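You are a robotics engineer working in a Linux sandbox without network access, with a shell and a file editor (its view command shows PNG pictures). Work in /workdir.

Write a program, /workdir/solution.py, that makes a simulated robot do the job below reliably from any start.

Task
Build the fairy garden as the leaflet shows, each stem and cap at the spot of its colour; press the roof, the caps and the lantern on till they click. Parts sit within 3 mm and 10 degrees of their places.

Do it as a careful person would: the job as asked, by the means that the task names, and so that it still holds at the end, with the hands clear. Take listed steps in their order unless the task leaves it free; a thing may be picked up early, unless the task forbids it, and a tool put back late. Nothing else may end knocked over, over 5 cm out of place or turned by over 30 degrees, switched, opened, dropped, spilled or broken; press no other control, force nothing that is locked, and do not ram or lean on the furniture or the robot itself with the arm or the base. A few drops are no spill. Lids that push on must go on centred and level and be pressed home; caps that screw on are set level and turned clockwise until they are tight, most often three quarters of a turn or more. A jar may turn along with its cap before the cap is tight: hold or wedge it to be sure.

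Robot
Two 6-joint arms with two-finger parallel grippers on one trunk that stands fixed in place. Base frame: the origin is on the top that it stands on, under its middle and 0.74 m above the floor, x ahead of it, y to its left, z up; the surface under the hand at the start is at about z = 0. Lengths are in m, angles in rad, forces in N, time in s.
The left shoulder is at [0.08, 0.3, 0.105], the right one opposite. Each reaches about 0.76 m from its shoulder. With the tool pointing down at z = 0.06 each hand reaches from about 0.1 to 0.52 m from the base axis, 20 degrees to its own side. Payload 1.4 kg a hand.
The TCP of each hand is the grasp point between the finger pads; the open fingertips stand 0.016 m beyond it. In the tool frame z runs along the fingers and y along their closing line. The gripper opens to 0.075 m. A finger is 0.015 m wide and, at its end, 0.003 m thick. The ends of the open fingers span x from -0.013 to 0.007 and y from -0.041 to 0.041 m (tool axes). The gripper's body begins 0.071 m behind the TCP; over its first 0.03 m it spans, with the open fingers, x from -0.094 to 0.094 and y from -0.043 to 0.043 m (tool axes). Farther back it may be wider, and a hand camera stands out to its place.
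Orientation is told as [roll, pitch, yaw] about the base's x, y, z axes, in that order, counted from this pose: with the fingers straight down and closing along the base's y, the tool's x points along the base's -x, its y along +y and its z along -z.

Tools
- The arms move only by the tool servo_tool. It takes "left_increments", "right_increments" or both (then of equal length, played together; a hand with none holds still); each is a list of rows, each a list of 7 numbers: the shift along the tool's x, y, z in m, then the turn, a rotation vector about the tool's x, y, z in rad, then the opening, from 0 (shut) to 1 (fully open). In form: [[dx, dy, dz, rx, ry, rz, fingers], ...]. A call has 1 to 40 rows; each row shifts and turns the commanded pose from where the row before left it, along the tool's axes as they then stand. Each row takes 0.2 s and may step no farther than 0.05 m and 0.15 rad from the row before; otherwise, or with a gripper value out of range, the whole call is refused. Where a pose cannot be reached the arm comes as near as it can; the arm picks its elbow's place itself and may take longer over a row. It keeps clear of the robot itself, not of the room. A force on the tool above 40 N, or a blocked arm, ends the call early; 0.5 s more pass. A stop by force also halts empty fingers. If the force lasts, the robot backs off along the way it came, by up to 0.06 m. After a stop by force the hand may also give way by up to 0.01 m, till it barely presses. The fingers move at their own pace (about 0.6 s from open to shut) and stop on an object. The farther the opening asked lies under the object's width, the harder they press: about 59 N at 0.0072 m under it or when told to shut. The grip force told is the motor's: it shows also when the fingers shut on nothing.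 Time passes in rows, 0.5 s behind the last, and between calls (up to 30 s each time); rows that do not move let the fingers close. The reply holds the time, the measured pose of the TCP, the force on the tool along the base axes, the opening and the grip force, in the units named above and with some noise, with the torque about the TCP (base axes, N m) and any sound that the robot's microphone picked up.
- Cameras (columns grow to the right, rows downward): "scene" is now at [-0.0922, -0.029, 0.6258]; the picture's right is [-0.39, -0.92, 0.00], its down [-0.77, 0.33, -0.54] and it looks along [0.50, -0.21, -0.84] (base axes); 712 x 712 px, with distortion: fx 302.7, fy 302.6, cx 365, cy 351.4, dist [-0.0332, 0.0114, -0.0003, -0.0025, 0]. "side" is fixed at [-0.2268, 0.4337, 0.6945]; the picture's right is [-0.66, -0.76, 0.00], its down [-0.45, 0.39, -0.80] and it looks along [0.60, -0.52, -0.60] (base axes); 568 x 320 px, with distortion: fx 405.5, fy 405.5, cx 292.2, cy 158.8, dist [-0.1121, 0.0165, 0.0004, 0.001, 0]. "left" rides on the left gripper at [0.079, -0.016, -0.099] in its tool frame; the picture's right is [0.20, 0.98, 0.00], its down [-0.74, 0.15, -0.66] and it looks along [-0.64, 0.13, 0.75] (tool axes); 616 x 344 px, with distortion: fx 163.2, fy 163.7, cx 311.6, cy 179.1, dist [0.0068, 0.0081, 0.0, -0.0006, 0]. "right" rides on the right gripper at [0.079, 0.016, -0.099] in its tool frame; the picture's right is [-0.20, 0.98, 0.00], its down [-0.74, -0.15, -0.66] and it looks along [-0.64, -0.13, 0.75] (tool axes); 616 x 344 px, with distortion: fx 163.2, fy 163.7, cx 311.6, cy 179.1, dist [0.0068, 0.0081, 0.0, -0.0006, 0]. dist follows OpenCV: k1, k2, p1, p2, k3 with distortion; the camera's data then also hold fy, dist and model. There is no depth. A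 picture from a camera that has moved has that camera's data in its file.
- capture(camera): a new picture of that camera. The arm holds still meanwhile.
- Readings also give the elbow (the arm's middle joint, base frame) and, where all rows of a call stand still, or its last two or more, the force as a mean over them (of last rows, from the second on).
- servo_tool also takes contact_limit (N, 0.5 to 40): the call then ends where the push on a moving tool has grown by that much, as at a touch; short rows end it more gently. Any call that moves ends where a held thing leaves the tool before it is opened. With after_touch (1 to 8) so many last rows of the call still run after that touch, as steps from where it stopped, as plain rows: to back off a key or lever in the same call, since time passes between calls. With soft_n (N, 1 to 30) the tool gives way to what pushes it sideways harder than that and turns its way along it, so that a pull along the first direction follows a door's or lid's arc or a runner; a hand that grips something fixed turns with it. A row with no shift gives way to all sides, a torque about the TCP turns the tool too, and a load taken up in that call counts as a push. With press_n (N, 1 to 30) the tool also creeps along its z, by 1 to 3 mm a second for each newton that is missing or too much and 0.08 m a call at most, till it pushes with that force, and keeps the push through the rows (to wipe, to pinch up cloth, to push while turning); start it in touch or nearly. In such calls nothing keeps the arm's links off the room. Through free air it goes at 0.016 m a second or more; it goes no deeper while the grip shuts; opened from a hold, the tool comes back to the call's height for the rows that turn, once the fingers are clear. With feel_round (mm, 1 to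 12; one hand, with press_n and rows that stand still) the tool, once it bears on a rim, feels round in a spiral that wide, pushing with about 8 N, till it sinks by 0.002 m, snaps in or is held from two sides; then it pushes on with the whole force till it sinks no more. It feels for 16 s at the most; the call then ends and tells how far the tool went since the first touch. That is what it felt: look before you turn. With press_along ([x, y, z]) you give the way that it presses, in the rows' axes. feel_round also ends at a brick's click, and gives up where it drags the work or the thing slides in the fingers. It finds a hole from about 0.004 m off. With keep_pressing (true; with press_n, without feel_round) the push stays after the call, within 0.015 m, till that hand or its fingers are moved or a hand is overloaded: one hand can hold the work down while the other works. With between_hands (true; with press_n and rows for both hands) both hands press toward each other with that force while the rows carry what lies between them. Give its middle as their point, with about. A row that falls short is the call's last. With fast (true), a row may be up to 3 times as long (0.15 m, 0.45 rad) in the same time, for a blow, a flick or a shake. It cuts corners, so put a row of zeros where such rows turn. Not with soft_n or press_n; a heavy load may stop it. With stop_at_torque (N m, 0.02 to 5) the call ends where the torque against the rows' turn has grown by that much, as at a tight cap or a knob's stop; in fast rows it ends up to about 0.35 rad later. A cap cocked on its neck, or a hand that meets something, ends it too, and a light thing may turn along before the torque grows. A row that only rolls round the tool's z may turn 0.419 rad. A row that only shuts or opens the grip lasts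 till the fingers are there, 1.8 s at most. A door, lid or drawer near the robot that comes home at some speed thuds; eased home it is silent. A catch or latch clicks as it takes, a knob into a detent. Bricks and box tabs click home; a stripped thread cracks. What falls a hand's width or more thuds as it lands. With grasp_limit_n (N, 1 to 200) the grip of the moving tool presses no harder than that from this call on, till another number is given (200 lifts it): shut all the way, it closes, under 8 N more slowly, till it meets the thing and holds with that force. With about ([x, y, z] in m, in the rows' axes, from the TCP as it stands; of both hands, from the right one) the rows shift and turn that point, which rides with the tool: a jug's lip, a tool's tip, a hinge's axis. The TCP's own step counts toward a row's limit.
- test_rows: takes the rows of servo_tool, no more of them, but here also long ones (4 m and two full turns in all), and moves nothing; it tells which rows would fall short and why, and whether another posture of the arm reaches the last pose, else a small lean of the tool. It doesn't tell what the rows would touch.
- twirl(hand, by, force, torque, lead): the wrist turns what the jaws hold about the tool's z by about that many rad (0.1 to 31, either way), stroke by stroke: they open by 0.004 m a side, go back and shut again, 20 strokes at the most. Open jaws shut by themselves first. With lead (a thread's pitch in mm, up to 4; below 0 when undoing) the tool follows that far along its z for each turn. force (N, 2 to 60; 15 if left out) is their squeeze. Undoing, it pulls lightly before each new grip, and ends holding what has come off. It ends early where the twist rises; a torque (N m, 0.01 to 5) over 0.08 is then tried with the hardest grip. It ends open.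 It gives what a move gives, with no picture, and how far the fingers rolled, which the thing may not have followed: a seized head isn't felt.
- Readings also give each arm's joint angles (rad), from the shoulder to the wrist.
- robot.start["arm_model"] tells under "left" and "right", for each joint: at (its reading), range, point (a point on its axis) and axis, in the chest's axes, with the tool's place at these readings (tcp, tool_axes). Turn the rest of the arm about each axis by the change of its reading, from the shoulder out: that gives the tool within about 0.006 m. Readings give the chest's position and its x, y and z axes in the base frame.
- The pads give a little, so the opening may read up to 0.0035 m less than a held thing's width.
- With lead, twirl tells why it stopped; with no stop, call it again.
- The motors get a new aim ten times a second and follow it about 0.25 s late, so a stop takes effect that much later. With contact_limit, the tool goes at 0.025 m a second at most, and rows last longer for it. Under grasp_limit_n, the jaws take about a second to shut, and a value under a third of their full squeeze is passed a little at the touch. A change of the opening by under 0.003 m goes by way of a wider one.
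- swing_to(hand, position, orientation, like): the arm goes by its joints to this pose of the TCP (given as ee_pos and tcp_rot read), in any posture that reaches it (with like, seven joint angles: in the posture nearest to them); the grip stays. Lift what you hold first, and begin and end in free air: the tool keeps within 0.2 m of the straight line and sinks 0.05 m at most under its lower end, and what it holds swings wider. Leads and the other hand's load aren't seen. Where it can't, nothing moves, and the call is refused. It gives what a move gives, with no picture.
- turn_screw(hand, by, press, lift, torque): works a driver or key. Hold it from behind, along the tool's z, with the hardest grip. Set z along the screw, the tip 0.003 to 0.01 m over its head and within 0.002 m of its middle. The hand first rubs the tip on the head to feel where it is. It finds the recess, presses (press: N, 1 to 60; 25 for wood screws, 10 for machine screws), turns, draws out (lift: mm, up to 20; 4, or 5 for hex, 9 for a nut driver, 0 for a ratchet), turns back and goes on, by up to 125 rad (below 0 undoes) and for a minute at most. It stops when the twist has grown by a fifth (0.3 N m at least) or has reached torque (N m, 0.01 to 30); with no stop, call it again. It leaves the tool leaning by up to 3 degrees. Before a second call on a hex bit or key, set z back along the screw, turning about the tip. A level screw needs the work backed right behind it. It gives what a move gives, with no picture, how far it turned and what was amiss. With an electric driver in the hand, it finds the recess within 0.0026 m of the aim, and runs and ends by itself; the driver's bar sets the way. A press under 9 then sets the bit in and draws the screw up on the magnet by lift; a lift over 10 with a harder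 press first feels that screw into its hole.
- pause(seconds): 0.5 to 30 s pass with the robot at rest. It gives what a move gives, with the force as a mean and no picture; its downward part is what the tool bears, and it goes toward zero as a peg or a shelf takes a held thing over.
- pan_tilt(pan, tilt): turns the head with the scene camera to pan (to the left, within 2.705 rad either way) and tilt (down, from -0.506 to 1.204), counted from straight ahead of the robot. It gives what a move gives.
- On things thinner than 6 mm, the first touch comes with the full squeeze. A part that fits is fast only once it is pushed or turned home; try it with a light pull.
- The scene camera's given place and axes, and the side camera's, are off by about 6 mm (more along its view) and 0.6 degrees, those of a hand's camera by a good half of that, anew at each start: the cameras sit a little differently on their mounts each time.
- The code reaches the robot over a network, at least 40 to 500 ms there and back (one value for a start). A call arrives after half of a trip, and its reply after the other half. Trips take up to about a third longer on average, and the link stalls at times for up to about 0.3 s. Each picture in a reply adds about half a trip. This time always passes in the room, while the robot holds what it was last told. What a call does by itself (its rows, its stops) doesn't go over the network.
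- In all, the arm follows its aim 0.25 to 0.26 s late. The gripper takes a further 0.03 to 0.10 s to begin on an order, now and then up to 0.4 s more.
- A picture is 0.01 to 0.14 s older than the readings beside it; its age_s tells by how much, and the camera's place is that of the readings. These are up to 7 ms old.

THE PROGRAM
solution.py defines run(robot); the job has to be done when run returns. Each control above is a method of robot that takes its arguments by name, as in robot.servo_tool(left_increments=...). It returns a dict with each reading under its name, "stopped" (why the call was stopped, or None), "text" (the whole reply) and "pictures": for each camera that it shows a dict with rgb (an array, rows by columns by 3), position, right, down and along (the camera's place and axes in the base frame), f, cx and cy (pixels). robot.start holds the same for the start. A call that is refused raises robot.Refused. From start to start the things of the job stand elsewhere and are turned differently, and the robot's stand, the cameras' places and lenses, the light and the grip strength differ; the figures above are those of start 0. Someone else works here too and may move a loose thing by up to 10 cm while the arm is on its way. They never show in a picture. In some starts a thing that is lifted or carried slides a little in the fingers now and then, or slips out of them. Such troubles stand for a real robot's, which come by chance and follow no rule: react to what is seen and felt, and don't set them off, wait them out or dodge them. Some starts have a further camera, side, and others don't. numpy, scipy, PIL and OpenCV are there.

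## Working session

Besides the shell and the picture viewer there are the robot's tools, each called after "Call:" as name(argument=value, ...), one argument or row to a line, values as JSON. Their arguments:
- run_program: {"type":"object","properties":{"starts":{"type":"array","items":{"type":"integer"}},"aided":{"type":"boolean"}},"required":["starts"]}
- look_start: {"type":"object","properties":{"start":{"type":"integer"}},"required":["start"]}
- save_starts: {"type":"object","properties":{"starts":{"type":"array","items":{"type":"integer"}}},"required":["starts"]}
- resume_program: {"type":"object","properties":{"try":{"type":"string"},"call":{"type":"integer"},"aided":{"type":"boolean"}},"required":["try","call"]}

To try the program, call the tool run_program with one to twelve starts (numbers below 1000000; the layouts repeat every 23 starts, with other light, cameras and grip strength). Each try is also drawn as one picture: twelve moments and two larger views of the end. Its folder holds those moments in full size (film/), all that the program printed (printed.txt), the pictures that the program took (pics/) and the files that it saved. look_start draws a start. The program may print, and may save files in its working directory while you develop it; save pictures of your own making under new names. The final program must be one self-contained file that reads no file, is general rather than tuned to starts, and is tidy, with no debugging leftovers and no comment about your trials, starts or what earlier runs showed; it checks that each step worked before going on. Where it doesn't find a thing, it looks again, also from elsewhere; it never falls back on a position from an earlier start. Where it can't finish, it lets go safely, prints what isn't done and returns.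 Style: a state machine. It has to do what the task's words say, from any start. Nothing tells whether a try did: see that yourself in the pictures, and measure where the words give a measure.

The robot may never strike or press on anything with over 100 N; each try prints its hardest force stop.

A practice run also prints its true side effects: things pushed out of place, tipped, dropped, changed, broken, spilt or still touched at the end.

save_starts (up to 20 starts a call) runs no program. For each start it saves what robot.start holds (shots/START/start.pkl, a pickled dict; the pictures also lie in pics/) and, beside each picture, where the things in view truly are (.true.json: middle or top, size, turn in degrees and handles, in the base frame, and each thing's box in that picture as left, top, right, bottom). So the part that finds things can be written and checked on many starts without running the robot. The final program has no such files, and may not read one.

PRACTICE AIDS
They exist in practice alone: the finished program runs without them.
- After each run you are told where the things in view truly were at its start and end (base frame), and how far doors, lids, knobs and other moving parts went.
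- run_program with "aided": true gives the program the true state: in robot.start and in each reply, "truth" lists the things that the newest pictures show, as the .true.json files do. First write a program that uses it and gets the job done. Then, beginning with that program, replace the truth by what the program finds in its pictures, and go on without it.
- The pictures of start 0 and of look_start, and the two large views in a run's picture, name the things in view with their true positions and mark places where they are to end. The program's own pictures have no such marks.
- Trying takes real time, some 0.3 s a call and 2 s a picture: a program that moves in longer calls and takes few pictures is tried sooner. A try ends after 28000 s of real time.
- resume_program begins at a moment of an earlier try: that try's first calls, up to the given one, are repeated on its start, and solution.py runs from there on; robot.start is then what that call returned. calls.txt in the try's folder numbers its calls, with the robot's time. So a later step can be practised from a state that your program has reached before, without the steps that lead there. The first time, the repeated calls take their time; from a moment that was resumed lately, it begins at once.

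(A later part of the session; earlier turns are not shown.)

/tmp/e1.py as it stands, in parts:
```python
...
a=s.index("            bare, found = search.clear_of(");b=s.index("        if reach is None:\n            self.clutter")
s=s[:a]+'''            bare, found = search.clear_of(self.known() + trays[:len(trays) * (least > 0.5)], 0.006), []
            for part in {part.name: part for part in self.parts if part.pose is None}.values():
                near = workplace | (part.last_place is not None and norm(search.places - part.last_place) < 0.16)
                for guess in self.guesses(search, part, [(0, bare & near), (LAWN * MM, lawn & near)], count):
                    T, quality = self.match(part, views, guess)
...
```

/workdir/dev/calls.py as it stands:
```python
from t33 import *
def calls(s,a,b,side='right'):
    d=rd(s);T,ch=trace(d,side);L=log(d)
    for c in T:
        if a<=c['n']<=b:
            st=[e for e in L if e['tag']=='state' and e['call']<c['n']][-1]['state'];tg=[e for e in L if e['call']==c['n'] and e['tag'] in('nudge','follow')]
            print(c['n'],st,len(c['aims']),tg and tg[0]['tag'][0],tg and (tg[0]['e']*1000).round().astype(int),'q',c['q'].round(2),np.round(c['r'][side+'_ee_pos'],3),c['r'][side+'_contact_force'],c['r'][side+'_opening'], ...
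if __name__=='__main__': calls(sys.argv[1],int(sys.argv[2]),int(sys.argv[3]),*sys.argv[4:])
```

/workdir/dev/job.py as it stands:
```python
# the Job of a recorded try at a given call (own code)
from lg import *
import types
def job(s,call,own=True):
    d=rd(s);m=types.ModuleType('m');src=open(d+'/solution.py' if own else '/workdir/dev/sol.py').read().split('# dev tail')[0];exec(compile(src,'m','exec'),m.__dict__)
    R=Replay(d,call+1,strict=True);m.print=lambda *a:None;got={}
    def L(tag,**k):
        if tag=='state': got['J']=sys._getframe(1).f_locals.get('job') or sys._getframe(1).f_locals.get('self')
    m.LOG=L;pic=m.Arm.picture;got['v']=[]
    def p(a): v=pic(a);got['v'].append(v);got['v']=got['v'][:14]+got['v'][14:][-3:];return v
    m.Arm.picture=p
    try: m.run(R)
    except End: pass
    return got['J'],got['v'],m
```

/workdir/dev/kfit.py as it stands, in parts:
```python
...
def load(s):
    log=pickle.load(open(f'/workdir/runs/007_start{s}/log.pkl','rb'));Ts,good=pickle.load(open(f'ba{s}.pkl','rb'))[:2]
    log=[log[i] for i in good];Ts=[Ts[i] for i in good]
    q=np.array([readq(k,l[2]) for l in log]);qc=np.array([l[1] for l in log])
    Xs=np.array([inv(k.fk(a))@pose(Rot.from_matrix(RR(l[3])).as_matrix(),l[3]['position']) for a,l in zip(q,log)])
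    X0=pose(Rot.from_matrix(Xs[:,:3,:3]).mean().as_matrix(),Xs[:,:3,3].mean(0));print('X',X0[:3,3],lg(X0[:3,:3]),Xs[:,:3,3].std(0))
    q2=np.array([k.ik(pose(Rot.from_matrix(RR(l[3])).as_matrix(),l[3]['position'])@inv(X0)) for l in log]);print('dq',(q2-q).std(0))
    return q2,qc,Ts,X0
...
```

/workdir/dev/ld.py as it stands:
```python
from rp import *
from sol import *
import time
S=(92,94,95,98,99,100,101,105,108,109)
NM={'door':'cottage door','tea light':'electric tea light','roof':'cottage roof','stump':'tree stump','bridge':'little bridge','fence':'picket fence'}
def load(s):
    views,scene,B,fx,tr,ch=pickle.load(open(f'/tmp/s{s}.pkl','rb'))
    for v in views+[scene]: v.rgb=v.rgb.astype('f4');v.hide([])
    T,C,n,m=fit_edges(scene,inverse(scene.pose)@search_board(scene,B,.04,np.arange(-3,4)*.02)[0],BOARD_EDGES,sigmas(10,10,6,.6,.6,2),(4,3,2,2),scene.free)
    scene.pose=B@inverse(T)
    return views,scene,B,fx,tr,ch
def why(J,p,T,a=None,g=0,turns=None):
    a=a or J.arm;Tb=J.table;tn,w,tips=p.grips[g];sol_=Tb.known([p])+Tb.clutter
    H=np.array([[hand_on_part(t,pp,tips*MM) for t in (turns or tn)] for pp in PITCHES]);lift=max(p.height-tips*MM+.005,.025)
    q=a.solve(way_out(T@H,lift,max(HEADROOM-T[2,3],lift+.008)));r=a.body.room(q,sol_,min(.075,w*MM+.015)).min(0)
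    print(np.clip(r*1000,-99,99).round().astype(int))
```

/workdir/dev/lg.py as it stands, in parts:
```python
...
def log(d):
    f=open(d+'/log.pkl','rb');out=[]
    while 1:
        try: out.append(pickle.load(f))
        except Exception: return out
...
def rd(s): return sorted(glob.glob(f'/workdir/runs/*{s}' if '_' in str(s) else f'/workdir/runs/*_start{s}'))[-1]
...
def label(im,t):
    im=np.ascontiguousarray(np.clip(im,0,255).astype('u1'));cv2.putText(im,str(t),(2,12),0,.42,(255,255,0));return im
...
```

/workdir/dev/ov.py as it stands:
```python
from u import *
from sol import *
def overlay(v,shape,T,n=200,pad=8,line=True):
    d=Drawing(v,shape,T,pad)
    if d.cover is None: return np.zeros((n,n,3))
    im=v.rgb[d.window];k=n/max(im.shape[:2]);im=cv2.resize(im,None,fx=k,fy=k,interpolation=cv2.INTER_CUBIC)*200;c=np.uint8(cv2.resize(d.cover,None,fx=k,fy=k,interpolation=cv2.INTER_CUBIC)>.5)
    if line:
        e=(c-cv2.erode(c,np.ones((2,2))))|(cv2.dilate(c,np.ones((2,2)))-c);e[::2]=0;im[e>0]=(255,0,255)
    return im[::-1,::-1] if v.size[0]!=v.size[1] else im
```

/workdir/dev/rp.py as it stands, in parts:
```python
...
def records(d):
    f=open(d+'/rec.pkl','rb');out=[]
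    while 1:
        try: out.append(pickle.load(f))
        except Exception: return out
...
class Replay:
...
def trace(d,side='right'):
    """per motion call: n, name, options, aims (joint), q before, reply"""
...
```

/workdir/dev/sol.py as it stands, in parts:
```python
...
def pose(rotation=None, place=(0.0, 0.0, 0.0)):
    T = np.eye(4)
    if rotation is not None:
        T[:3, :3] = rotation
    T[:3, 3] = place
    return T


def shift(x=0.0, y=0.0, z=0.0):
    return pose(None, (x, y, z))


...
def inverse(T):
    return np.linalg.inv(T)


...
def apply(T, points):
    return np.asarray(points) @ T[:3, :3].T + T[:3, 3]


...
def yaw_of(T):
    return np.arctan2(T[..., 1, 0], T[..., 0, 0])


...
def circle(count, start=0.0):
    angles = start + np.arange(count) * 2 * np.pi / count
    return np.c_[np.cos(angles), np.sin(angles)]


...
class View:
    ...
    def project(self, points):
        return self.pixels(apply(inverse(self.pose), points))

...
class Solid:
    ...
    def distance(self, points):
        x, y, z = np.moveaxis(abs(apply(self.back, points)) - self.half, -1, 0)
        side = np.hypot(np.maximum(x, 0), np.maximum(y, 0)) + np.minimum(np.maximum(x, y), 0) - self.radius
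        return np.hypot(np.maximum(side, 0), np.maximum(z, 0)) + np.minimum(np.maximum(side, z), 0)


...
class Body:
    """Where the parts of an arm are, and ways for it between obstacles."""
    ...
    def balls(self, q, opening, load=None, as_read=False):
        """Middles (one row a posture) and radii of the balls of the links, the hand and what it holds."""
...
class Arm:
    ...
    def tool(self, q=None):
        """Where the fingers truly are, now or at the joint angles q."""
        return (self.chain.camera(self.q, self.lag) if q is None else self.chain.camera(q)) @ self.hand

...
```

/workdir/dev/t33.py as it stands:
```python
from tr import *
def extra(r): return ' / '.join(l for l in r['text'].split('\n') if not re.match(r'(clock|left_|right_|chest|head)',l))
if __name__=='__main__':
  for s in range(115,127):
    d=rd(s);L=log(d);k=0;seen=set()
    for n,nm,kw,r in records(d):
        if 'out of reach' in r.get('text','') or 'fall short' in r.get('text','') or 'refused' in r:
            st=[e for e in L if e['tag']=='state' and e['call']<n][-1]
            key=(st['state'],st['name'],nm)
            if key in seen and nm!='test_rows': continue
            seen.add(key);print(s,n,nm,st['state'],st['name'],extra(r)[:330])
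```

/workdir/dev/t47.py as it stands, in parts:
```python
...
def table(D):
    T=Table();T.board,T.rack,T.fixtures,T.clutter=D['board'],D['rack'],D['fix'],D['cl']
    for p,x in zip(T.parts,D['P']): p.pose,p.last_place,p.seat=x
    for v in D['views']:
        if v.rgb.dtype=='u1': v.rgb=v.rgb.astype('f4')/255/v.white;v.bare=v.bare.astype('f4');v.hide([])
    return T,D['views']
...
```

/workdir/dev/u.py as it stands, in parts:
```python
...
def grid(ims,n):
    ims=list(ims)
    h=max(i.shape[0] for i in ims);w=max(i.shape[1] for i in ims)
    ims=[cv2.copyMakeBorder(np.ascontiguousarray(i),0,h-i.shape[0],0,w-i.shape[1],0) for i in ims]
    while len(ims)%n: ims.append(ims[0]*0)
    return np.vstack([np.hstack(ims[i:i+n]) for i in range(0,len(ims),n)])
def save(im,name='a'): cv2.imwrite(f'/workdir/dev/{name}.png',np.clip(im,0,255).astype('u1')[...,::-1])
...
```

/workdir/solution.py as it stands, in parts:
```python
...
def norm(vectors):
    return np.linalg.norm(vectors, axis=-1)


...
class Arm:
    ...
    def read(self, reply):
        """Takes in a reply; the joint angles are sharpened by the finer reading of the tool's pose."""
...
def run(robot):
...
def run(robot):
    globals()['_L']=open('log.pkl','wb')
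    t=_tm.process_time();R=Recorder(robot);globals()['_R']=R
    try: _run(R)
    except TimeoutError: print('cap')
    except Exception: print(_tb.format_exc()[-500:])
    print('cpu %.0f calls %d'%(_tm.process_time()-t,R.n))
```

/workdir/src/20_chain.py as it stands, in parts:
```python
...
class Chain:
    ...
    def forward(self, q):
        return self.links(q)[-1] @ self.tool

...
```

```bash
cd /workdir/dev; export OMP_NUM_THREADS=1 OPENBLAS_NUM_THREADS=1; python calls.py 128 520 555; echo; python calls.py 129 453 457; echo; python calls.py 129 387 397; echo; python calls.py 127 215 225
```

```text
520 approach 14 f [-1  1  1  6 -4  4] q [-1.15  0.32  1.62  0.61  1.78  0.43] [ 0.231 -0.723  0.104] [-0.6, 1.2, -2.2] 0.0452 
522 grasp 8 f [ 1 -2  4  8  2 -1] q [-1.19  0.47  1.61  0.45  1.76  0.39] [ 0.228 -0.758  0.052] [0.8, -1.1, -0.1] 0.0452 
523 grasp 6 n [ 0  0  0 11 -3  0] q [-1.19  0.47  1.61  0.45  1.76  0.39] [ 0.228 -0.758  0.052] [0.5, 2.4, -0.3] 0.0452 
525 grasp 6 n [ 2  0 -1 12 -3  0] q [-1.18  0.47  1.61  0.45  1.77  0.39] [ 0.23  -0.757  0.052] [-2.8, 5.4, -2.1] 0.0452 
526 grasp 7 f [ 3 -5 -9 29  6  5] q [-1.18  0.5   1.66  0.39  1.77  0.4 ] [ 0.228 -0.757  0.032] [-0.5, 3.3, 0.2] 0.0452 
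527 grasp 6 n [ 3 -2  0 17 -3  2] q [-1.18  0.51  1.66  0.38  1.77  0.4 ] [ 0.23  -0.756  0.027] [0.3, -1.5, 0.5] 0.0452 
528 grasp 6 n [ 4  0  0 17  3  9] q [-1.18  0.51  1.66  0.38  1.76  0.41] [ 0.23  -0.756  0.027] [-1.3, 1.3, -0.8] 0.0452 
529 grasp 6 n [ 1  0  1 14 -6  1] q [-1.18  0.51  1.66  0.38  1.76  0.4 ] [ 0.23  -0.756  0.027] [-1.8, 4.3, -1.2] 0.0452 
530 grasp 6 n [ 1  0  0 15 -5  1] q [-1.18  0.51  1.66  0.38  1.76  0.4 ] [ 0.231 -0.756  0.027] [-1.3, 2.5, 0.8] 0.0452 
531 grasp 6 n [ 3  0 -1 17  3  6] q [-1.18  0.51  1.65  0.38  1.76  0.4 ] [ 0.23  -0.756  0.027] [0.3, 2.3, 0.0] 0.0452 
533 recover 13 f [ 1  4  1 -3 -2  8] q [-1.18  0.45  1.44  0.66  1.76  0.41] [ 0.231 -0.756  0.102] [-0.8, 2.9, -3.1] 0.0452 
534 approach 10 f [-2  7 -4  0  4 -3] q [-1.31  0.14  1.92  0.31  1.37 -0.13] [ 0.198 -0.716  0.106] [0.3, -1.5, -0.8] 0.0452 
536 grasp 8 f [  3 -35   3  46  17  17] q [-1.28  0.34  1.84  0.19  1.4  -0.09] [ 0.219 -0.752  0.064] [-3.6, 12.9, 4.9] 0.0449 
537 grasp 6 n [ -1 -34   0  49  12  12] q [-1.28  0.34  1.84  0.19  1.4  -0.09] [ 0.218 -0.752  0.063] [-2.5, 10.9, 3.5] 0.0449 
538 grasp 7 n [ -1 -33   0  50  14   9] q [-1.28  0.34  1.84  0.19  1.4  -0.09] [ 0.218 -0.752  0.063] [-3.8, 14.2, 4.5] 0.0448 
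540 grasp 9 f [  2 -74  -8  61  19  10] q [-1.28  0.34  1.88  0.12  1.4  -0.09] [ 0.219 -0.755  0.059] [-4.4, 18.5, 11.6] 0.0446 
541 recover 10 f [ 1 12  0 11  2  4] q [-1.28  0.29  1.75  0.31  1.41 -0.09] [ 0.219 -0.753  0.1  ] [-1.2, -0.3, -2.0] 0.0452 
542 approach 21 f [ -1   2  -6  -3 -10   0] q [-1.    0.9   0.75  1.45  1.99 -1.44] [ 0.226 -0.761  0.099] [3.0, -4.5, 1.2] 0.0452 
545 grasp 7 f [ -2   9   9   0 -10  -2] q [-1.    0.91  0.99  1.24  1.99 -1.44] [ 0.224 -0.759  0.039] [1.1, -0.5, -1.4] 0.0452 
546 grasp 6 n [ 0  5  0 -3  0  0] q [-1.    0.9   0.99  1.23  1.99 -1.45] [ 0.226 -0.761  0.044] [-3.9, 5.5, -1.5] 0.0452 
547 grasp 7 f [  0   4 -14   8 -10  -2] q [-1.    0.92  1.03  1.16  1.99 -1.44] [ 0.227 -0.762  0.022] [-1.6, 0.4, 0.0] 0.0452 
548 grasp 6 n [  0   0  13 -10   8  -4] q [-1.    0.92  1.06  1.15  2.   -1.44] [ 0.225 -0.761  0.019] [-0.3, -0.7, -0.6] 0.0452 
549 grasp 6 n [ -2 -17  17  -1   2   0] q [-1.    0.89  1.07  1.15  2.   -1.44] [ 0.224 -0.759  0.025] [-5.7, 6.2, -0.8] 0.0452 
550 grasp 6 n [-4 -9  0  6  0 -3] q [-1.    0.89  1.07  1.14  2.   -1.45] [ 0.224 -0.761  0.025] [-0.3, -0.8, -0.5] 0.0452 
551 grasp 6 n [  2  -2  17 -11   6   3] q [-1.    0.9   1.09  1.12  2.   -1.45] [ 0.225 -0.759  0.018] [-2.7, 4.3, -0.2] 0.0452 
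553 grasp 6 n [ -1   0 -20   9   1  -5] q [-1.    0.9   1.06  1.14  2.   -1.46] [ 0.227 -0.764  0.027] [1.6, -2.6, 0.4] 0.0452 
554 recover 12 f [ 1 -4 -2 -2  0 -1] q [-1.    0.89  0.78  1.42  2.   -1.46] [ 0.228 -0.764  0.1  ] [-0.4, 1.0, -0.4] 0.0452 
555 approach 27 f [-2  9 -7  8 -8 -1] q [-0.98  0.44  1.48  0.79  2.2   1.05] [ 0.258 -0.719  0.099] [5.0, -6.7, 2.7] 0.0452 

453 approach 13 f [ 1 -5 11 -8  2 -4] q [-0.93 -0.49  2.38  0.74  1.78  0.33] [ 0.181 -0.496  0.09 ] [-0.1, 1.8, -0.8] 0.0456 
455 grasp 8 [] [] q [-0.98 -0.29  2.45  0.48  1.75  0.29] [ 0.188 -0.524  0.04 ] [0.5, 1.0, -0.2] 0.0452 / stops so far: 1, the hardest at 40 N / stopped in row 7 (r
457 recover 10 f [ 1 -6  1 -1 -3  4] q [-0.98 -0.35  2.28  0.71  1.75  0.3 ] [ 0.19  -0.524  0.092] [-0.1, 1.3, -1.2] 0.0456 / stops so far: 1, the hardest at 40 N

387 approach 7 f [ 5  2  2 -3  4  4] q [-0.32  0.67  1.06  1.02  1.48 -0.17] [ 0.523 -0.446  0.093] [4.9, -1.6, 1.9] 0.0418 
390 grasp 7 f [ 2 -5 11 -4  5  3] q [-0.33  0.67  1.26  0.83  1.47 -0.17] [ 0.521 -0.449  0.043] [-4.6, 0.8, -2.8] 0.0418 
391 grasp 8 f [  2   7 -12   8   3  -1] q [-0.33  0.7   1.31  0.75  1.47 -0.18] [ 0.524 -0.449  0.018] [5.0, -1.6, 1.0] 0.0418 
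392 grasp 6 n [ 0  0 -7  0  1  0] q [-0.33  0.7   1.31  0.75  1.48 -0.18] [ 0.524 -0.451  0.018] [2.3, -0.8, 0.9] 0.0418 
393 grasp 6 n [ 1  1 -6  1  1  0] q [-0.33  0.7   1.31  0.75  1.48 -0.17] [ 0.524 -0.45   0.018] [-0.3, 0.6, -0.9] 0.0418 
394 grasp 6 n [ 2 -1 13 -2  0 -1] q [-0.33  0.7   1.32  0.75  1.48 -0.17] [ 0.52  -0.448  0.013] [-1.4, 0.3, -1.8] 0.0418 
395 grasp 6 n [ 2  5 -3  1  3  1] q [-0.33  0.7   1.32  0.74  1.47 -0.17] [ 0.523 -0.449  0.015] [-8.2, 2.7, -2.5] 0.0418 
396 grasp 6 n [ 0  9 -2  0  3  0] q [-0.33  0.71  1.32  0.74  1.48 -0.17] [ 0.522 -0.45   0.013] [-3.3, 0.9, -1.3] 0.0418 

215 approach 10 f [-2 10 -8  3 -1 -2] q [0.61 0.62 1.02 0.9  1.6  0.1 ] [ 0.487 -0.     0.138] [-1.8, -0.5, -0.5] 0.0408 
217 grasp 8 f [  4  10 -14   8   3   3] q [0.61 0.78 0.96 0.81 1.61 0.1 ] [0.516 0.02  0.088] [9.0, 4.7, 3.3] 0.0408 
218 grasp 8 f [ 2  7  0 -1  2  3] q [0.61 0.78 1.07 0.7  1.6  0.1 ] [0.515 0.018 0.06 ] [0.0, 0.2, -1.7] 0.0408 
219 grasp 6 n [ 0  9 -4  1 -4  0] q [0.61 0.78 1.07 0.7  1.61 0.1 ] [0.516 0.018 0.06 ] [-4.6, -2.3, -4.1] 0.0408 
221 grasp 6 n [-1 -2  2 -3  0  0] q [0.61 0.77 1.07 0.7  1.61 0.1 ] [0.517 0.018 0.064] [-1.1, -0.8, 0.0] 0.0408 
222 grasp 6 n [ 2 -1  0 -6  1  3] q [0.62 0.77 1.07 0.7  1.62 0.1 ] [0.516 0.019 0.065] [6.7, 4.7, 2.0] 0.0408 
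223 grasp 6 n [-2  0 16 -1  2  2] q [0.61 0.77 1.09 0.7  1.61 0.1 ] [0.513 0.015 0.057] [-5.5, -3.9, -2.9] 0.0408 
224 grasp 6 n [ 1  0 11  0  4  4] q [0.61 0.77 1.09 0.7  1.6  0.09] [0.513 0.016 0.059] [2.7, 1.9, -0.2] 0.0408 
225 recover 8 f [-2 -7 12 -9  0  0] q [0.61 0.77 0.93 0.85 1.6  0.09] [0.514 0.015 0.099] [-6.0, -3.1, -2.6] 0.0408 
```

```bash
cd /workdir/dev; export OMP_NUM_THREADS=1 OPENBLAS_NUM_THREADS=1; ls ../runs/018_start128/pics | head -5; ls ../runs/018_start128/film; grep -n "scene" ../runs/018_start128/calls.txt | head -12; cat ../src/46_body.py | head -75; cat rp.py | head -40
```

```text
000_left.json
000_left.png
000_right.json
000_right.png
000_scene.json
00_0s.png
01_54s.png
02_92s.png
03_145s.png
04_221s.png
05_298s.png
06_463s.png
07_605s.png
08_749s.png
09_929s.png
10_1086s.png
11_1239s.png


# ---------------------------------------------------------------- the arm's body

FULL_OPENING = 0.075
FINGERTIPS = np.array([(-6, 0, 16), (6, 0, 16)]) * MM
PAD = np.array([-0.001, 0, 0.01])

# Sections of a finger, from root to tip: z, least and most x, and the inner and outer face's y.
FINGER = np.array([(-68, -90, 8, 3, 22), (-53, -60, 8, 2, 21.5), (-38, -46, 7.5, 1, 14.8), (-15, -32, 7, 0, 5.8),
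                   (0, -20, 6.5, 0, 3.6), (13, -8, 6, 0, 1.8), (15.5, -4.5, 4.5, 0, 1.3)])

# Balls that fill the links at the zero posture: link, x, z and radius.
LINK_BALLS = [(1, 80, z, 36) for z in (190, 235, 280, 325)] + [(2, 80, 375, 58), (2, 140, 425, 42)] + [
    (2, x, 429, 33) for x in (190, 235, 280)] + [(2, 325, 429, 42), (3, 360, 470, 34), (3, 399, 482, 36)]


def hand_shape(opening):
    """The fingers and the gripper's body, which hide a part of the hand camera's view."""
    faces = slab([-82, -40, -5], -101, -66, -43, 43, "finger") + slab([-76, -13], -135, -101, -31, 31, "finger")
    for side in (-1, 1):
        cuts = [np.array([(x, side * (opening / 2 / MM + y), z) for x, y in
                          ((back, inner), (front, inner), (front, outer), (back, outer))])[::side]
                for z, back, front, inner, outer in [(-76, -80, 8, 0, 22), *FINGER]]
        faces += [(np.array([a[i - 1], a[i], b[i], b[i - 1]]), "finger") for a, b in zip(cuts, cuts[1:]) for i in range(4)]
    return Shape(faces)


def hand_balls(opening, sign):
    """Balls (x, y, z, radius) that fill the hand and the room it needs, in the tool's frame."""
    balls = []
    for z in (14, 7, 0, -8, -16, -25, -35, -45, -58):
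        back, front, inner, outer = (np.interp(z, FINGER[:, 0], column) for column in FINGER[:, 1:].T)
        radius = max(outer - inner, 3) / 2
        balls += [(x, side * (opening / 2 / MM + inner + radius), z, radius + 2) for side in (-1, 1)
                  for x in np.linspace(back + radius, front - radius, int((front - back) / (8 + radius)) + 2)]
    balls += [(x, y, -79, 16) for x in range(-84, 1, 21) for y in (-33, -11, 11, 33)]
    balls += [(-44, 0, -110, 39), (-44, 0, -150, 39)]
    balls += [(86 - 2 * a + 7.4 * b, sign * (17 + 9.8 * a + 1.5 * b), -108 + 6.6 * b, 20) for a in (-1, 1) for b in (-1, 1)]
    return np.array(balls) * MM


class Body:
    """Where the parts of an arm are, and ways for it between obstacles."""

    LIFTS = np.array([(-0.12, 0, 0), (-0.3, 0, 0), (-0.3, 0.15, 0.1), (-0.15, -0.2, 0.15), (-0.6, 0.1, 0.1),
                      (-0.7, 0.5, 0.1), (0, -0.45, 0.1), (-0.45, -0.3, 0.2)])

    def __init__(self, chain):
        self.chain = chain
        self.random = np.random.default_rng(0)

    def balls(self, q, opening, load=None, as_read=False):
        """Middles (one row a posture) and radii of the balls of the links, the hand and what it holds."""
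        q = np.reshape(q, (-1, 6))
        stand, true = (np.eye(4), q) if as_read else self.chain.real(q)
        links = self.chain.links(true)
        hand = hand_balls(opening, self.chain.sign)
        hand = hand if load is None else np.r_[hand, load]
        middles = [carry(stand @ links[link], np.array([[x * MM, self.chain.foot[1], z * MM]])) for link, x, z, _ in LINK_BALLS]
        middles.append(carry(stand @ links[-1] @ self.chain.tool, hand[:, :3]))
        return np.concatenate(middles, 1), np.r_[[(ball[3] + 6) * MM for ball in LINK_BALLS], hand[:, 3]]

    def own_room(self, q, opening):
        """The gap that is left in each posture before the robot stops the hand to keep it off itself."""
        middles, radii = self.balls(np.nan_to_num(q), opening, as_read=True)
        radii[-4:] -= 0.011
        hand, upper = middles[:, len(LINK_BALLS):], unit(middles[:, 1:2] - middles[:, :1])
        offsets = hand - middles[:, :1] + 0.085 * upper
        along = np.clip((offsets * upper).sum(2, keepdims=True), 0, 0.215)
        other = Solid(shift(*self.chain.foot * [1, -1, 1]), 0, 0, 0.066, 0.16)
        gaps = np.minimum.reduce([norm(offsets) - 0.052, norm(offsets - along * upper) - 0.038,
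                                  distances(hand, KEPT_CLEAR + [other], radii[len(LINK_BALLS):] + 0.03)])
        return (gaps - radii[len(LINK_BALLS):]).min(1).reshape(np.shape(q)[:-1])

# offline: replay of a recorded try, and an ideal fake robot
from u import *
import sol,os
def records(d):
    f=open(d+'/rec.pkl','rb');out=[]
    while 1:
        try: out.append(pickle.load(f))
        except Exception: return out
class End(BaseException): pass
class Replay:
    class Refused(Exception): pass
    def __init__(s,d,stop=None,strict=False):
        s.strict=strict
        s.d=d;s.rec=records(d);s.n=0;s.stop=stop;s.files={c:sorted(glob.glob(f'{d}/pics/*_{c}.png'),key=lambda f:int(f.split('/')[-1].split('_')[0])) for c in('left','right','scene','side')};s.start=s.next('start')
    def next(s,name):
        if s.n>=len(s.rec) or s.n==s.stop: raise End()
        n,nm,kw,r=s.rec[s.n]
        if nm!=name:
            if s.strict: print('diverged at',n,nm,name);raise End()
            if name!='capture': return s.lastr
            s.n+=1;return s.next(name)
        if 'clock' in r and 'left_opening' in r: s.lastr=r
        s.n+=1;r=dict(r);r['pictures']={c:dict(p,rgb=cv2.imread(s.files[c].pop(0))[...,::-1]) for c,p in r['pictures'].items()};return r
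    def __getattr__(s,name): return lambda **kw:s.next(name)
class Fake:
    class Refused(Exception): pass
    def __init__(s,k):
        s.start=start(k);s.r=dict(s.start,stopped=None,text='');s.ch={h:sol.Chain(h,s.start['arm_model'][h]['range']) for h in('left','right')}
        s.T={h:s.ch[h].forward(np.delete(s.start[h+'_joint angles'],2)) for h in s.ch};s.M={h:sol.inverse(s.T[h])@sol.View(s.start['pictures'][h]).told for h in s.ch};s.t=0
    def rep(s):
        for h,T in s.T.items():
            s.r[h+'_joint angles']=np.insert(s.ch[h].backward(T),2,0);s.r[h+'_ee_pos']=T[:3,3];s.r[h+'_tcp_rot']=Rot.from_matrix(T[:3,:3]@sol.TOOL_DOWN).as_euler('xyz')
        return dict(s.r)
    def swing_to(s,hand,position,orientation,like): s.T[hand]=sol.tool_pose(position,*orientation);return s.rep()
    def servo_tool(s,**kw):
        for h in s.T:
            for r in kw.get(h+'_increments',[]): s.T[h]=s.T[h]@sol.step(np.array(r[:6]));s.t+=.2
        s.t+=.8;return s.rep()
    def capture(s,camera):
        p=dict(s.start['pictures'][camera])
```

```bash
cd /workdir/dev; export OMP_NUM_THREADS=1 OPENBLAS_NUM_THREADS=1; cat > pic.py <<'E'
# pic.py S:call[:camera] ... -> the pictures taken at or before these calls
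from lg import *
def pic(s,call,cam=None):
    d=rd(s);files={c:sorted(glob.glob(f'{d}/pics/*_{c}.png'),key=lambda f:int(f.split('/')[-1].split('_')[0])) for c in('left','right','scene','side')};got=None
    for n,nm,kw,r in records(d):
        if n>call: break
        for c in r['pictures']:
            f=files[c].pop(0)
            if cam in(None,c): got=n,f
    return label(cv2.imread(got[1])[...,::-1],f'{s}:{got[0]}')
if __name__=='__main__':
    A=[a.split(':') for a in sys.argv[1:]];save(grid([pic(a[0],int(a[1]),*a[2:]) for a in A],2))
E
python pic.py 128:521 128:535 129:454 128:160:scene; sed -n '520,522p;535,537p' ../runs/018_start128/calls.txt | cut -c1-100
```

```text
520 787.4 s servo_tool
521 787.5 s capture
522 789.7 s servo_tool
535 811.7 s capture
536 813.9 s servo_tool
537 815.7 s servo_tool
```

View /workdir/dev/a.png

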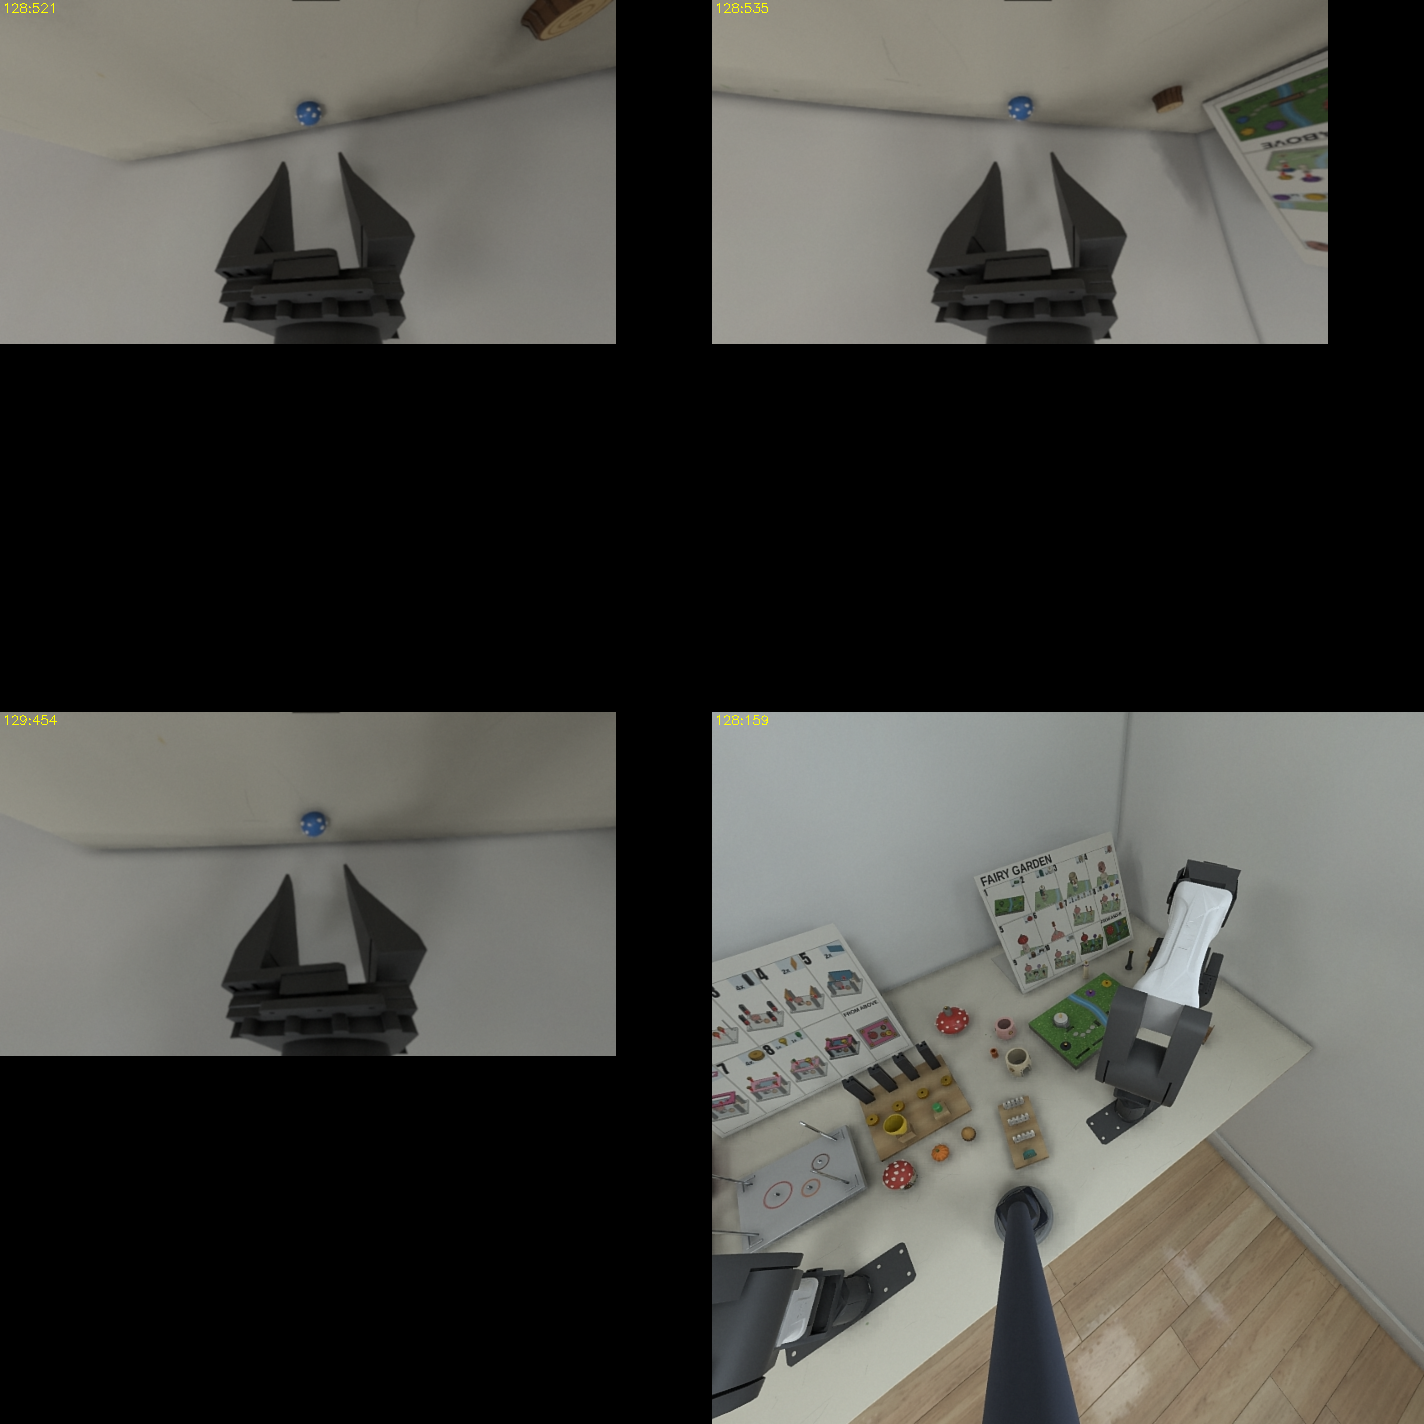

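```bash
cd /workdir/dev; export OMP_NUM_THREADS=1 OPENBLAS_NUM_THREADS=1; cat > t49.py <<'E'
from job import *
ims=[]
for s,c in eval(sys.argv[1]):
    J,V,m=job(s,c);W=J.table.fixtures.get('wall');a=J.arm
    if W is None: print(s,'no wall');continue
    mid,r=a.body.balls(a.q,a.opening);g=W.distance(mid[0])-r;i=g.argmin()
    T=W.pose@shift(0,.2,-.5)
    print(s,c,'wall y',T[1,3],'yaw',yaw_of(T),'gap',g[i],apply(inverse(a.tool()),mid[0,i]),r[i],'part',J.part.pose[:3,3])
    v=V[-1];im=np.uint8(v.rgb*v.white*255).copy()
    for u in v.project(apply(T,np.linspace((-.3,0,0),(.3,0,0),61))): cv2.circle(im,np.int32(u),1,(255,0,0),-1)
    ims.append(im)
save(grid(ims,2))
E
time python t49.py "(128,527),(128,537),(129,455),(132,488)"
```

```text
128 527 wall y -0.7989824624438449 yaw -0.04000000000000001 gap 0.007654332071451483 [-0.0837 -0.0323 -0.0791] 0.016 part [ 0.2284 -0.7491  0.    ]
128 537 wall y -0.7989824624438449 yaw -0.04000000000000001 gap 0.012156720917115935 [-0.084  -0.0325 -0.079 ] 0.016 part [ 0.2266 -0.7507  0.    ]
129 455 wall y -0.5997767531038369 yaw -0.010000000000000009 gap 0.008552177022089977 [-0.0839 -0.033  -0.0788] 0.016 part [ 0.1848 -0.5451  0.    ]
132 488 wall y -0.8092071257825757 yaw 0.0 gap 0.016206914551974635 [-0.0844 -0.0322 -0.0791] 0.016 part [ 0.2753 -0.7453  0.    ]
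real	1m48.243s
user	1m45.391s
sys	0m1.307s
```

View /workdir/dev/a.png

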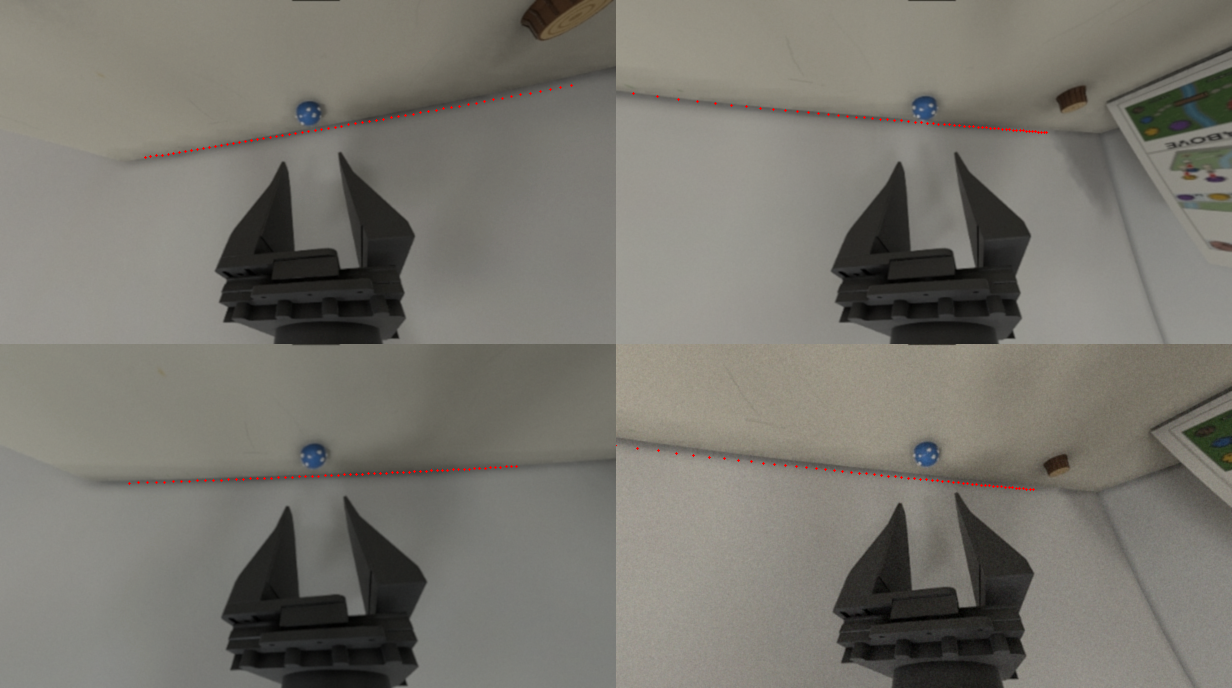

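```bash
cd /workdir/dev; export OMP_NUM_THREADS=1 OPENBLAS_NUM_THREADS=1; cat ../src/20_chain.py | head -75; cat > t50.py <<'E'
from t33 import *
for s,cs,wy in ((128,(526,531,536,537,538,540),-.799),(132,(487,488,494,495,496,500,502),-.809),(134,range(0),0)):
    T,ch=trace(rd(s));B=Body(ch)
    for c in T:
        if c['n'] in cs:
            r=c['r'];F=np.array(r['right_contact_force']);M=np.array(r['right_moment']);P=ch.forward(c['q'])
            p=np.cross(F,M)/(F@F);lam=(wy-.008-P[1,3]-p[1])/F[1];p=p+lam*F
            print(s,c['n'],F,M,'pt',(p+P[:3,3]).round(3),'tool',(p@P[:3,:3]).round(3),((c['q']-c['aims'][-1])*1000).round(),c['q'].round(2))
E
python t50.py
```

```text
# ---------------------------------------------------------------- arm kinematics

class Chain:
    """The links of one arm as the motors read them, and how the real arm departs from that."""

    ZERO = np.array([0, 0, np.pi / 2, 0, np.pi / 2, 0])
    STIFFNESS = np.array([80, 80, 80, 10, 10, 10])
    # Expected size of each error: foot shift and tilt, joint zeros, sag, play, camera mount.
    SPREAD = np.r_[0.02, 0.02, 0.005, [0.02] * 2, 0.01, 0.015, 0.015, [0.03] * 3,
                   0.002, 0.002, 0.008, 0.008, [0.001] * 6, [0.005] * 3, [0.01] * 3]
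    USUAL = np.r_[np.zeros(15), [0.0013] * 6, np.zeros(6)]

    def __init__(self, side, ranges):
        self.sign = sign = 1 if side == "right" else -1
        y = -0.3 * sign
        self.points = np.array([[0.06, y, 0.064], [0.08, y, 0.105], [0.08, y, 0.369],
                                [0.325, y, 0.429], [0.399, y, 0.429], [0.399, y, 0.429]])
        self.axes = np.array([[0, 0, sign], [0, 1, 0], [0, 1, 0], [0, 1, 0],
                              [0, 0, -sign], [sign, 0, 0]], float)
        self.tool = pose(np.array([[0, 0, 1], [0, 1, 0], [-1, 0, 0]]), [0.5652, y, 0.385])
        self.foot = self.points[0] * [1, 1, 0]
        self.low, self.high = np.delete(np.array(ranges), 2, axis=0).T
        self.skews = [np.cross(np.eye(3), axis) for axis in self.axes]
        self.errors = self.USUAL.copy()
        self.mount, self.frame = np.eye(4), np.eye(4)

    def links(self, q):
        """How each link has moved from the zero posture; q may hold many postures."""
        q = np.asarray(q) - self.ZERO
        T, links = np.eye(4), []
        for i, (K, point) in enumerate(zip(self.skews, self.points)):
            angle = q[..., i, None, None]
            R = np.eye(3) + np.sin(angle) * K + (1 - np.cos(angle)) * (K @ K)
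            joint = np.zeros(q.shape[:-1] + (4, 4))
            joint[..., :3, :3], joint[..., :3, 3], joint[..., 3, 3] = R, point - R @ point, 1
            T = T @ joint
            links.append(T)
        return links

    def forward(self, q):
        return self.links(q)[-1] @ self.tool

    def joints(self, q):
        """Place and axis of each joint, and the tool's pose."""
        links = self.links(q)
        places = np.stack([T[..., :3, :3] @ p + T[..., :3, 3] for T, p in zip(links, self.points)], -2)
        axes = np.stack([T[..., :3, :3] @ a for T, a in zip(links, self.axes)], -2)
        return places, axes, links[-1] @ self.tool

    def jacobian(self, q, point=(0.0, 0.0, 0.0)):
        """Motion of a point of the tool, and the tool's turn, for each joint (base axes)."""
        places, axes, T = self.joints(q)
        return np.vstack([np.cross(axes, apply(T, point) - places).T, axes.T])

    def backward(self, T):
        """Joint angles for poses as read; NaN beyond the arm's length."""
        R = T[..., :3, :3]
        x, y, z = np.moveaxis(T[..., :3, 3] - R @ [0.044, 0, 0.1662] - self.foot, -1, 0)
        swing = np.arctan2(y, x)
        cos, sin = np.cos(swing)[..., None], np.sin(swing)[..., None]
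        ahead, across = cos * R[..., 0, :] + sin * R[..., 1, :], cos * R[..., 1, :] - sin * R[..., 0, :]
        pitch, aside = np.arctan2(-R[..., 2, 2], ahead[..., 2]), np.arcsin(np.clip(across[..., 2], -1, 1))
        out, up = np.hypot(x, y) - 0.02 - 0.074 * np.cos(pitch), z - 0.105 + 0.074 * np.sin(pitch)
        upper, fore = 0.264, np.hypot(0.245, 0.06)
        cosine = (out ** 2 + up ** 2 - upper ** 2 - fore ** 2) / (2 * upper * fore)
        bend = np.arccos(np.where(abs(cosine) < 0.98, cosine, np.nan))
        shoulder = np.arctan2(out, up) - np.arctan2(fore * np.sin(bend), upper + fore * cosine)
        elbow = bend + np.arctan2(0.06, 0.245)
        return np.stack([self.sign * swing, shoulder, elbow, pitch - shoulder - elbow + np.pi / 2,
                         np.pi / 2 - self.sign * aside, self.sign * np.arctan2(across[..., 0], across[..., 1])], -1)

    def margin(self, q):
        """Angle left to the nearest joint stop, or to the arm's full stretch."""
        stretch = 0.5 * (0.98 - np.cos(q[..., 2] - np.arctan2(0.06, 0.245)))
        return np.nan_to_num(np.minimum(np.minimum(q - self.low, self.high - q).min(-1), stretch), nan=-1.0)
128 526 [-0.5  3.3  0.2] [-0.01  0.04  0.03] pt [ 0.245 -0.807  0.03 ] tool [-0.038  0.018  0.032] [ 4. -4. -4. 29.  5.  5.] [-1.18  0.5   1.66  0.39  1.77  0.4 ]
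128 531 [0.3 2.3 0. ] [ 0.01  0.05 -0.07] pt [ 0.193 -0.807  0.026] tool [-0.043 -0.034  0.029] [ 3.  2.  2. 17.  3.  6.] [-1.18  0.51  1.65  0.38  1.76  0.4 ]
128 536 [-3.6 12.9  4.9] [-1.55 -0.23 -0.53] pt [ 0.193 -0.807  0.162] tool [-0.099 -0.042 -0.045] [  3. -33.   7.  46.  18.  17.] [-1.28  0.34  1.84  0.19  1.4  -0.09]
128 537 [-2.5 10.9  3.5] [-1.24 -0.22 -0.42] pt [ 0.195 -0.807  0.161] tool [-0.098 -0.041 -0.043] [ -1. -32.   4.  49.  11.  12.] [-1.28  0.34  1.84  0.19  1.4  -0.09]
128 538 [-3.8 14.2  4.5] [-1.9  -0.26 -0.55] pt [ 0.192 -0.807  0.179] tool [-0.11  -0.041 -0.056] [ -2. -32.   3.  50.  14.   8.] [-1.28  0.34  1.84  0.19  1.4  -0.09]
128 540 [-4.4 18.5 11.6] [-2.63 -0.25 -0.86] pt [ 0.188 -0.807  0.171] tool [-0.105 -0.045 -0.054] [  1. -72.  -5.  61.  20.  10.] [-1.28  0.34  1.88  0.12  1.4  -0.09]
132 488 [-3.1  9.9  6.3] [-1.29 -0.26 -0.38] pt [ 0.25  -0.817  0.143] tool [-0.104 -0.047 -0.021] [  0. -40.   3.  68.  22.  25.] [-1.13  0.43  1.61  0.51  1.6  -0.03]
132 494 [0.1 1.8 0.6] [-0.15  0.12  0.02] pt [ 0.256 -0.817  0.115] tool [-0.1    0.009 -0.001] [ 4. -1.  2. 17. -0.  1.] [-1.02  0.57  1.43  0.69  2.05  0.72]
132 495 [-2.6  4.2 -1.9] [-0.29 -0.04  0.03] pt [ 0.334 -0.817  0.148] tool [-0.103  0.083 -0.042] [ 5. -1.  3. 17.  0. -1.] [-1.02  0.57  1.43  0.69  2.05  0.72]
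132 496 [0.6 0.2 3.1] [-0.2  -0.12  0.07] pt [ 0.271 -0.817 -0.16 ] tool [0.056 0.027 0.2  ] [ 6. -6. -4. 27. -2. -3.] [-1.02  0.58  1.49  0.61  2.04  0.72]
132 500 [-2.2  3.2 -0.5] [-0.18 -0.02  0.02] pt [ 0.335 -0.817  0.081] tool [-0.081  0.083 -0.011] [ 6.  5.  3. 20. -5. -3.] [-1.02  0.6   1.49  0.61  2.04  0.72]
132 502 [-0.7  1.7 -1.5] [-0.01  0.04  0.05] pt [ 0.332 -0.817  0.103] tool [-0.095  0.08  -0.029] [  4.   4.   4.  20. -10. -11.] [-1.02  0.6   1.49  0.61  2.04  0.71]
```

```bash
cd /workdir/dev; export OMP_NUM_THREADS=1 OPENBLAS_NUM_THREADS=1; cat > t51.py <<'E'
# wall gaps in all calls of a try, with force
from lg import *
import types
def gaps(s):
    d=rd(s);m=types.ModuleType('m');exec(compile(open(d+'/solution.py').read().split('# dev tail')[0],'m','exec'),m.__dict__)
    L=log(d);stop=[e['call'] for e in L if e['tag']=='grip' and e['name']=='bridge'][0]
    R=Replay(d,stop,strict=True);m.print=lambda *a:None;S={};out=[]
    def hook(tag,**k):
        if tag=='state': S['J']=sys._getframe(1).f_locals['job']
        if tag in('follow','nudge'):
            J=S['J'];W=J.table.fixtures.get('wall');a=J.arm
            if W is None or not a.calibrated: return
            mid,r=a.body.balls(a.q,a.opening);g=W.distance(mid[0])-r+.008;i=g.argmin();T=a.tool()
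            n=-W.pose[:3,1]@T[:3,:3];dist=W.distance(T[:3,3])+.008
            if g[i]<.03: out.append((s,R.n-1,g[i],apply(inverse(T),mid[0,i]),n,dist,a.force,k['e'],a.q.copy()))
    m.LOG=hook
    try: m.run(R)
    except End: pass
    pickle.dump(out,open(f'/tmp/wall{s}.pkl','wb'))
for s in sys.argv[1:]: gaps(s)
E
(python t51.py 128 129 127 130 131 135 >/tmp/o1 2>&1 &) ; python t51.py 132 133 134 136 137 145; sleep 15; cat /tmp/o1; cat > t52.py <<'E'
from u import *
for f in sorted(glob.glob('/tmp/wall*.pkl')):
    last=None
    for s,c,g,p,n,d,F,e,q in pickle.load(open(f,'rb')):
        if last is not None and np.linalg.norm(n-last[0])<.05 and abs(g-last[1])<.003: continue
        last=n,g
        print(s,c,'g%.0f'%(g*1000),(p*1000).round(),n.round(2),'d%.0f'%(d*1000),'Fy',F[1],'e4 %.0f'%(e[3]*1000))
E
python t52.py
```

```text
127 414 g19 [-85. -33. -79.] [-0.72 -0.49  0.49] d74 Fy 0.9 e4 -2
127 534 g18 [ -48.  -53. -166.] [ 0.49 -0.87  0.  ] d82 Fy -0.9 e4 -4
127 539 g15 [ -47.  -53. -166.] [ 0.49 -0.87 -0.  ] d80 Fy 3.6 e4 -0
128 426 g23 [-84. -32. -79.] [-0.42 -0.86  0.28] d80 Fy -2.4 e4 4
128 522 g15 [-84. -33. -79.] [-0.83 -0.04  0.56] d58 Fy -1.1 e4 8
128 536 g20 [-84. -33. -79.] [-0.64 -0.52  0.57] d62 Fy 12.9 e4 46
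128 542 g14 [  95.    8. -102.] [ 0.48 -0.85  0.23] d48 Fy -4.5 e4 -3
128 558 g21 [-84.  33. -79.] [-0.66  0.46  0.59] d61 Fy 6.5 e4 51
128 572 g21 [  96.    9. -101.] [ 0.61 -0.68  0.42] d51 Fy 2.3 e4 4
129 323 g23 [-84. -33. -79.] [-0.47 -0.87  0.15] d95 Fy -0.9 e4 9
129 457 g17 [-84. -33. -79.] [-0.8  -0.27  0.53] d68 Fy 1.3 e4 -1
129 489 g12 [  96.    9. -101.] [ 0.48 -0.86  0.15] d56 Fy 2.9 e4 5
130 343 g19 [-84. -33. -80.] [-0.45 -0.86  0.22] d84 Fy -2.8 e4 4
130 376 g10 [-84. -34. -79.] [-0.9  -0.01  0.43] d69 Fy 0.6 e4 -3
130 380 g15 [-85. -33. -79.] [-0.78 -0.31  0.54] d66 Fy -0.4 e4 -4
130 461 g9 [-84. -33. -79.] [-0.71 -0.5   0.48] d63 Fy -2.1 e4 3
131 319 g15 [-84. -33. -79.] [-0.72 -0.49  0.49] d69 Fy 0.9 e4 4
131 425 g15 [ -96.  -10. -166.] [-0.7  -0.69  0.21] d95 Fy -1.6 e4 1
131 464 g17 [-85. -33. -79.] [-0.72 -0.48  0.49] d71 Fy 1.0 e4 -1
132 488 g24 [-84. -32. -79.] [-0.74 -0.47  0.48] d80 Fy 9.9 e4 69
132 493 g24 [-85.  32. -79.] [-0.8   0.25  0.54] d74 Fy -1.1 e4 22
132 505 g22 [  95.    8. -102.] [ 0.63 -0.71  0.31] d64 Fy 0.9 e4 1
133 327 g22 [-84. -34. -79.] [-0.78 -0.5   0.37] d91 Fy -0.3 e4 -3
133 329 g26 [-84. -32. -79.] [-0.79 -0.5   0.36] d95 Fy 2.4 e4 -6
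133 419 g26 [ -97.    1. -166.] [-0.86 -0.49  0.13] d129 Fy -1.1 e4 -0
133 442 g19 [-84. -33. -79.] [-0.8  -0.26  0.54] d69 Fy -1.5 e4 9
133 496 g14 [-84. -34. -79.] [-0.72 -0.49  0.5 ] d68 Fy 0.4 e4 -6
134 332 g15 [  96.    9. -101.] [ 0.52 -0.85  0.  ] d78 Fy -1.4 e4 0
134 335 g6 [  96.    9. -101.] [ 0.6 -0.8 -0. ] d77 Fy 0.9 e4 -1
134 411 g17 [-84. -33. -79.] [-0.87 -0.28  0.39] d85 Fy -0.4 e4 26
134 425 g19 [  95.    8. -102.] [ 0.51 -0.85  0.08] d73 Fy -1.2 e4 1
135 328 g14 [-84. -33. -79.] [-0.46 -0.86  0.22] d80 Fy -4.4 e4 6
135 330 g17 [-84. -33. -79.] [-0.46 -0.86  0.22] d82 Fy 1.6 e4 -8
135 361 g30 [ -42.   53. -166.] [-0.72  0.69 -0.  ] d139 Fy -0.9 e4 5
135 448 g14 [-84.  33. -79.] [-0.9   0.01  0.44] d71 Fy 1.1 e4 -2
135 451 g9 [-84.  33. -79.] [-0.9   0.02  0.43] d67 Fy -1.5 e4 5
136 328 g18 [-84. -33. -78.] [-0.83 -0.01  0.56] d59 Fy 2.4 e4 11
136 481 g19 [ -96.  -13. -166.] [-0.25 -0.97  0.08] d84 Fy -1.4 e4 -5
136 483 g24 [ -96.  -11. -166.] [-0.25 -0.97  0.08] d86 Fy 3.0 e4 6
137 463 g14 [-84. -33. -79.] [-0.8  -0.26  0.54] d63 Fy 3.7 e4 3
145 473 g13 [-84.  33. -78.] [-0.83  0.01  0.56] d55 Fy -5.2 e4 13
```

```bash
cd /workdir/dev; export OMP_NUM_THREADS=1 OPENBLAS_NUM_THREADS=1; python pic.py 130:461 135:448 133:496 134:411 145:473 137:463
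```

```text
(no output)
```

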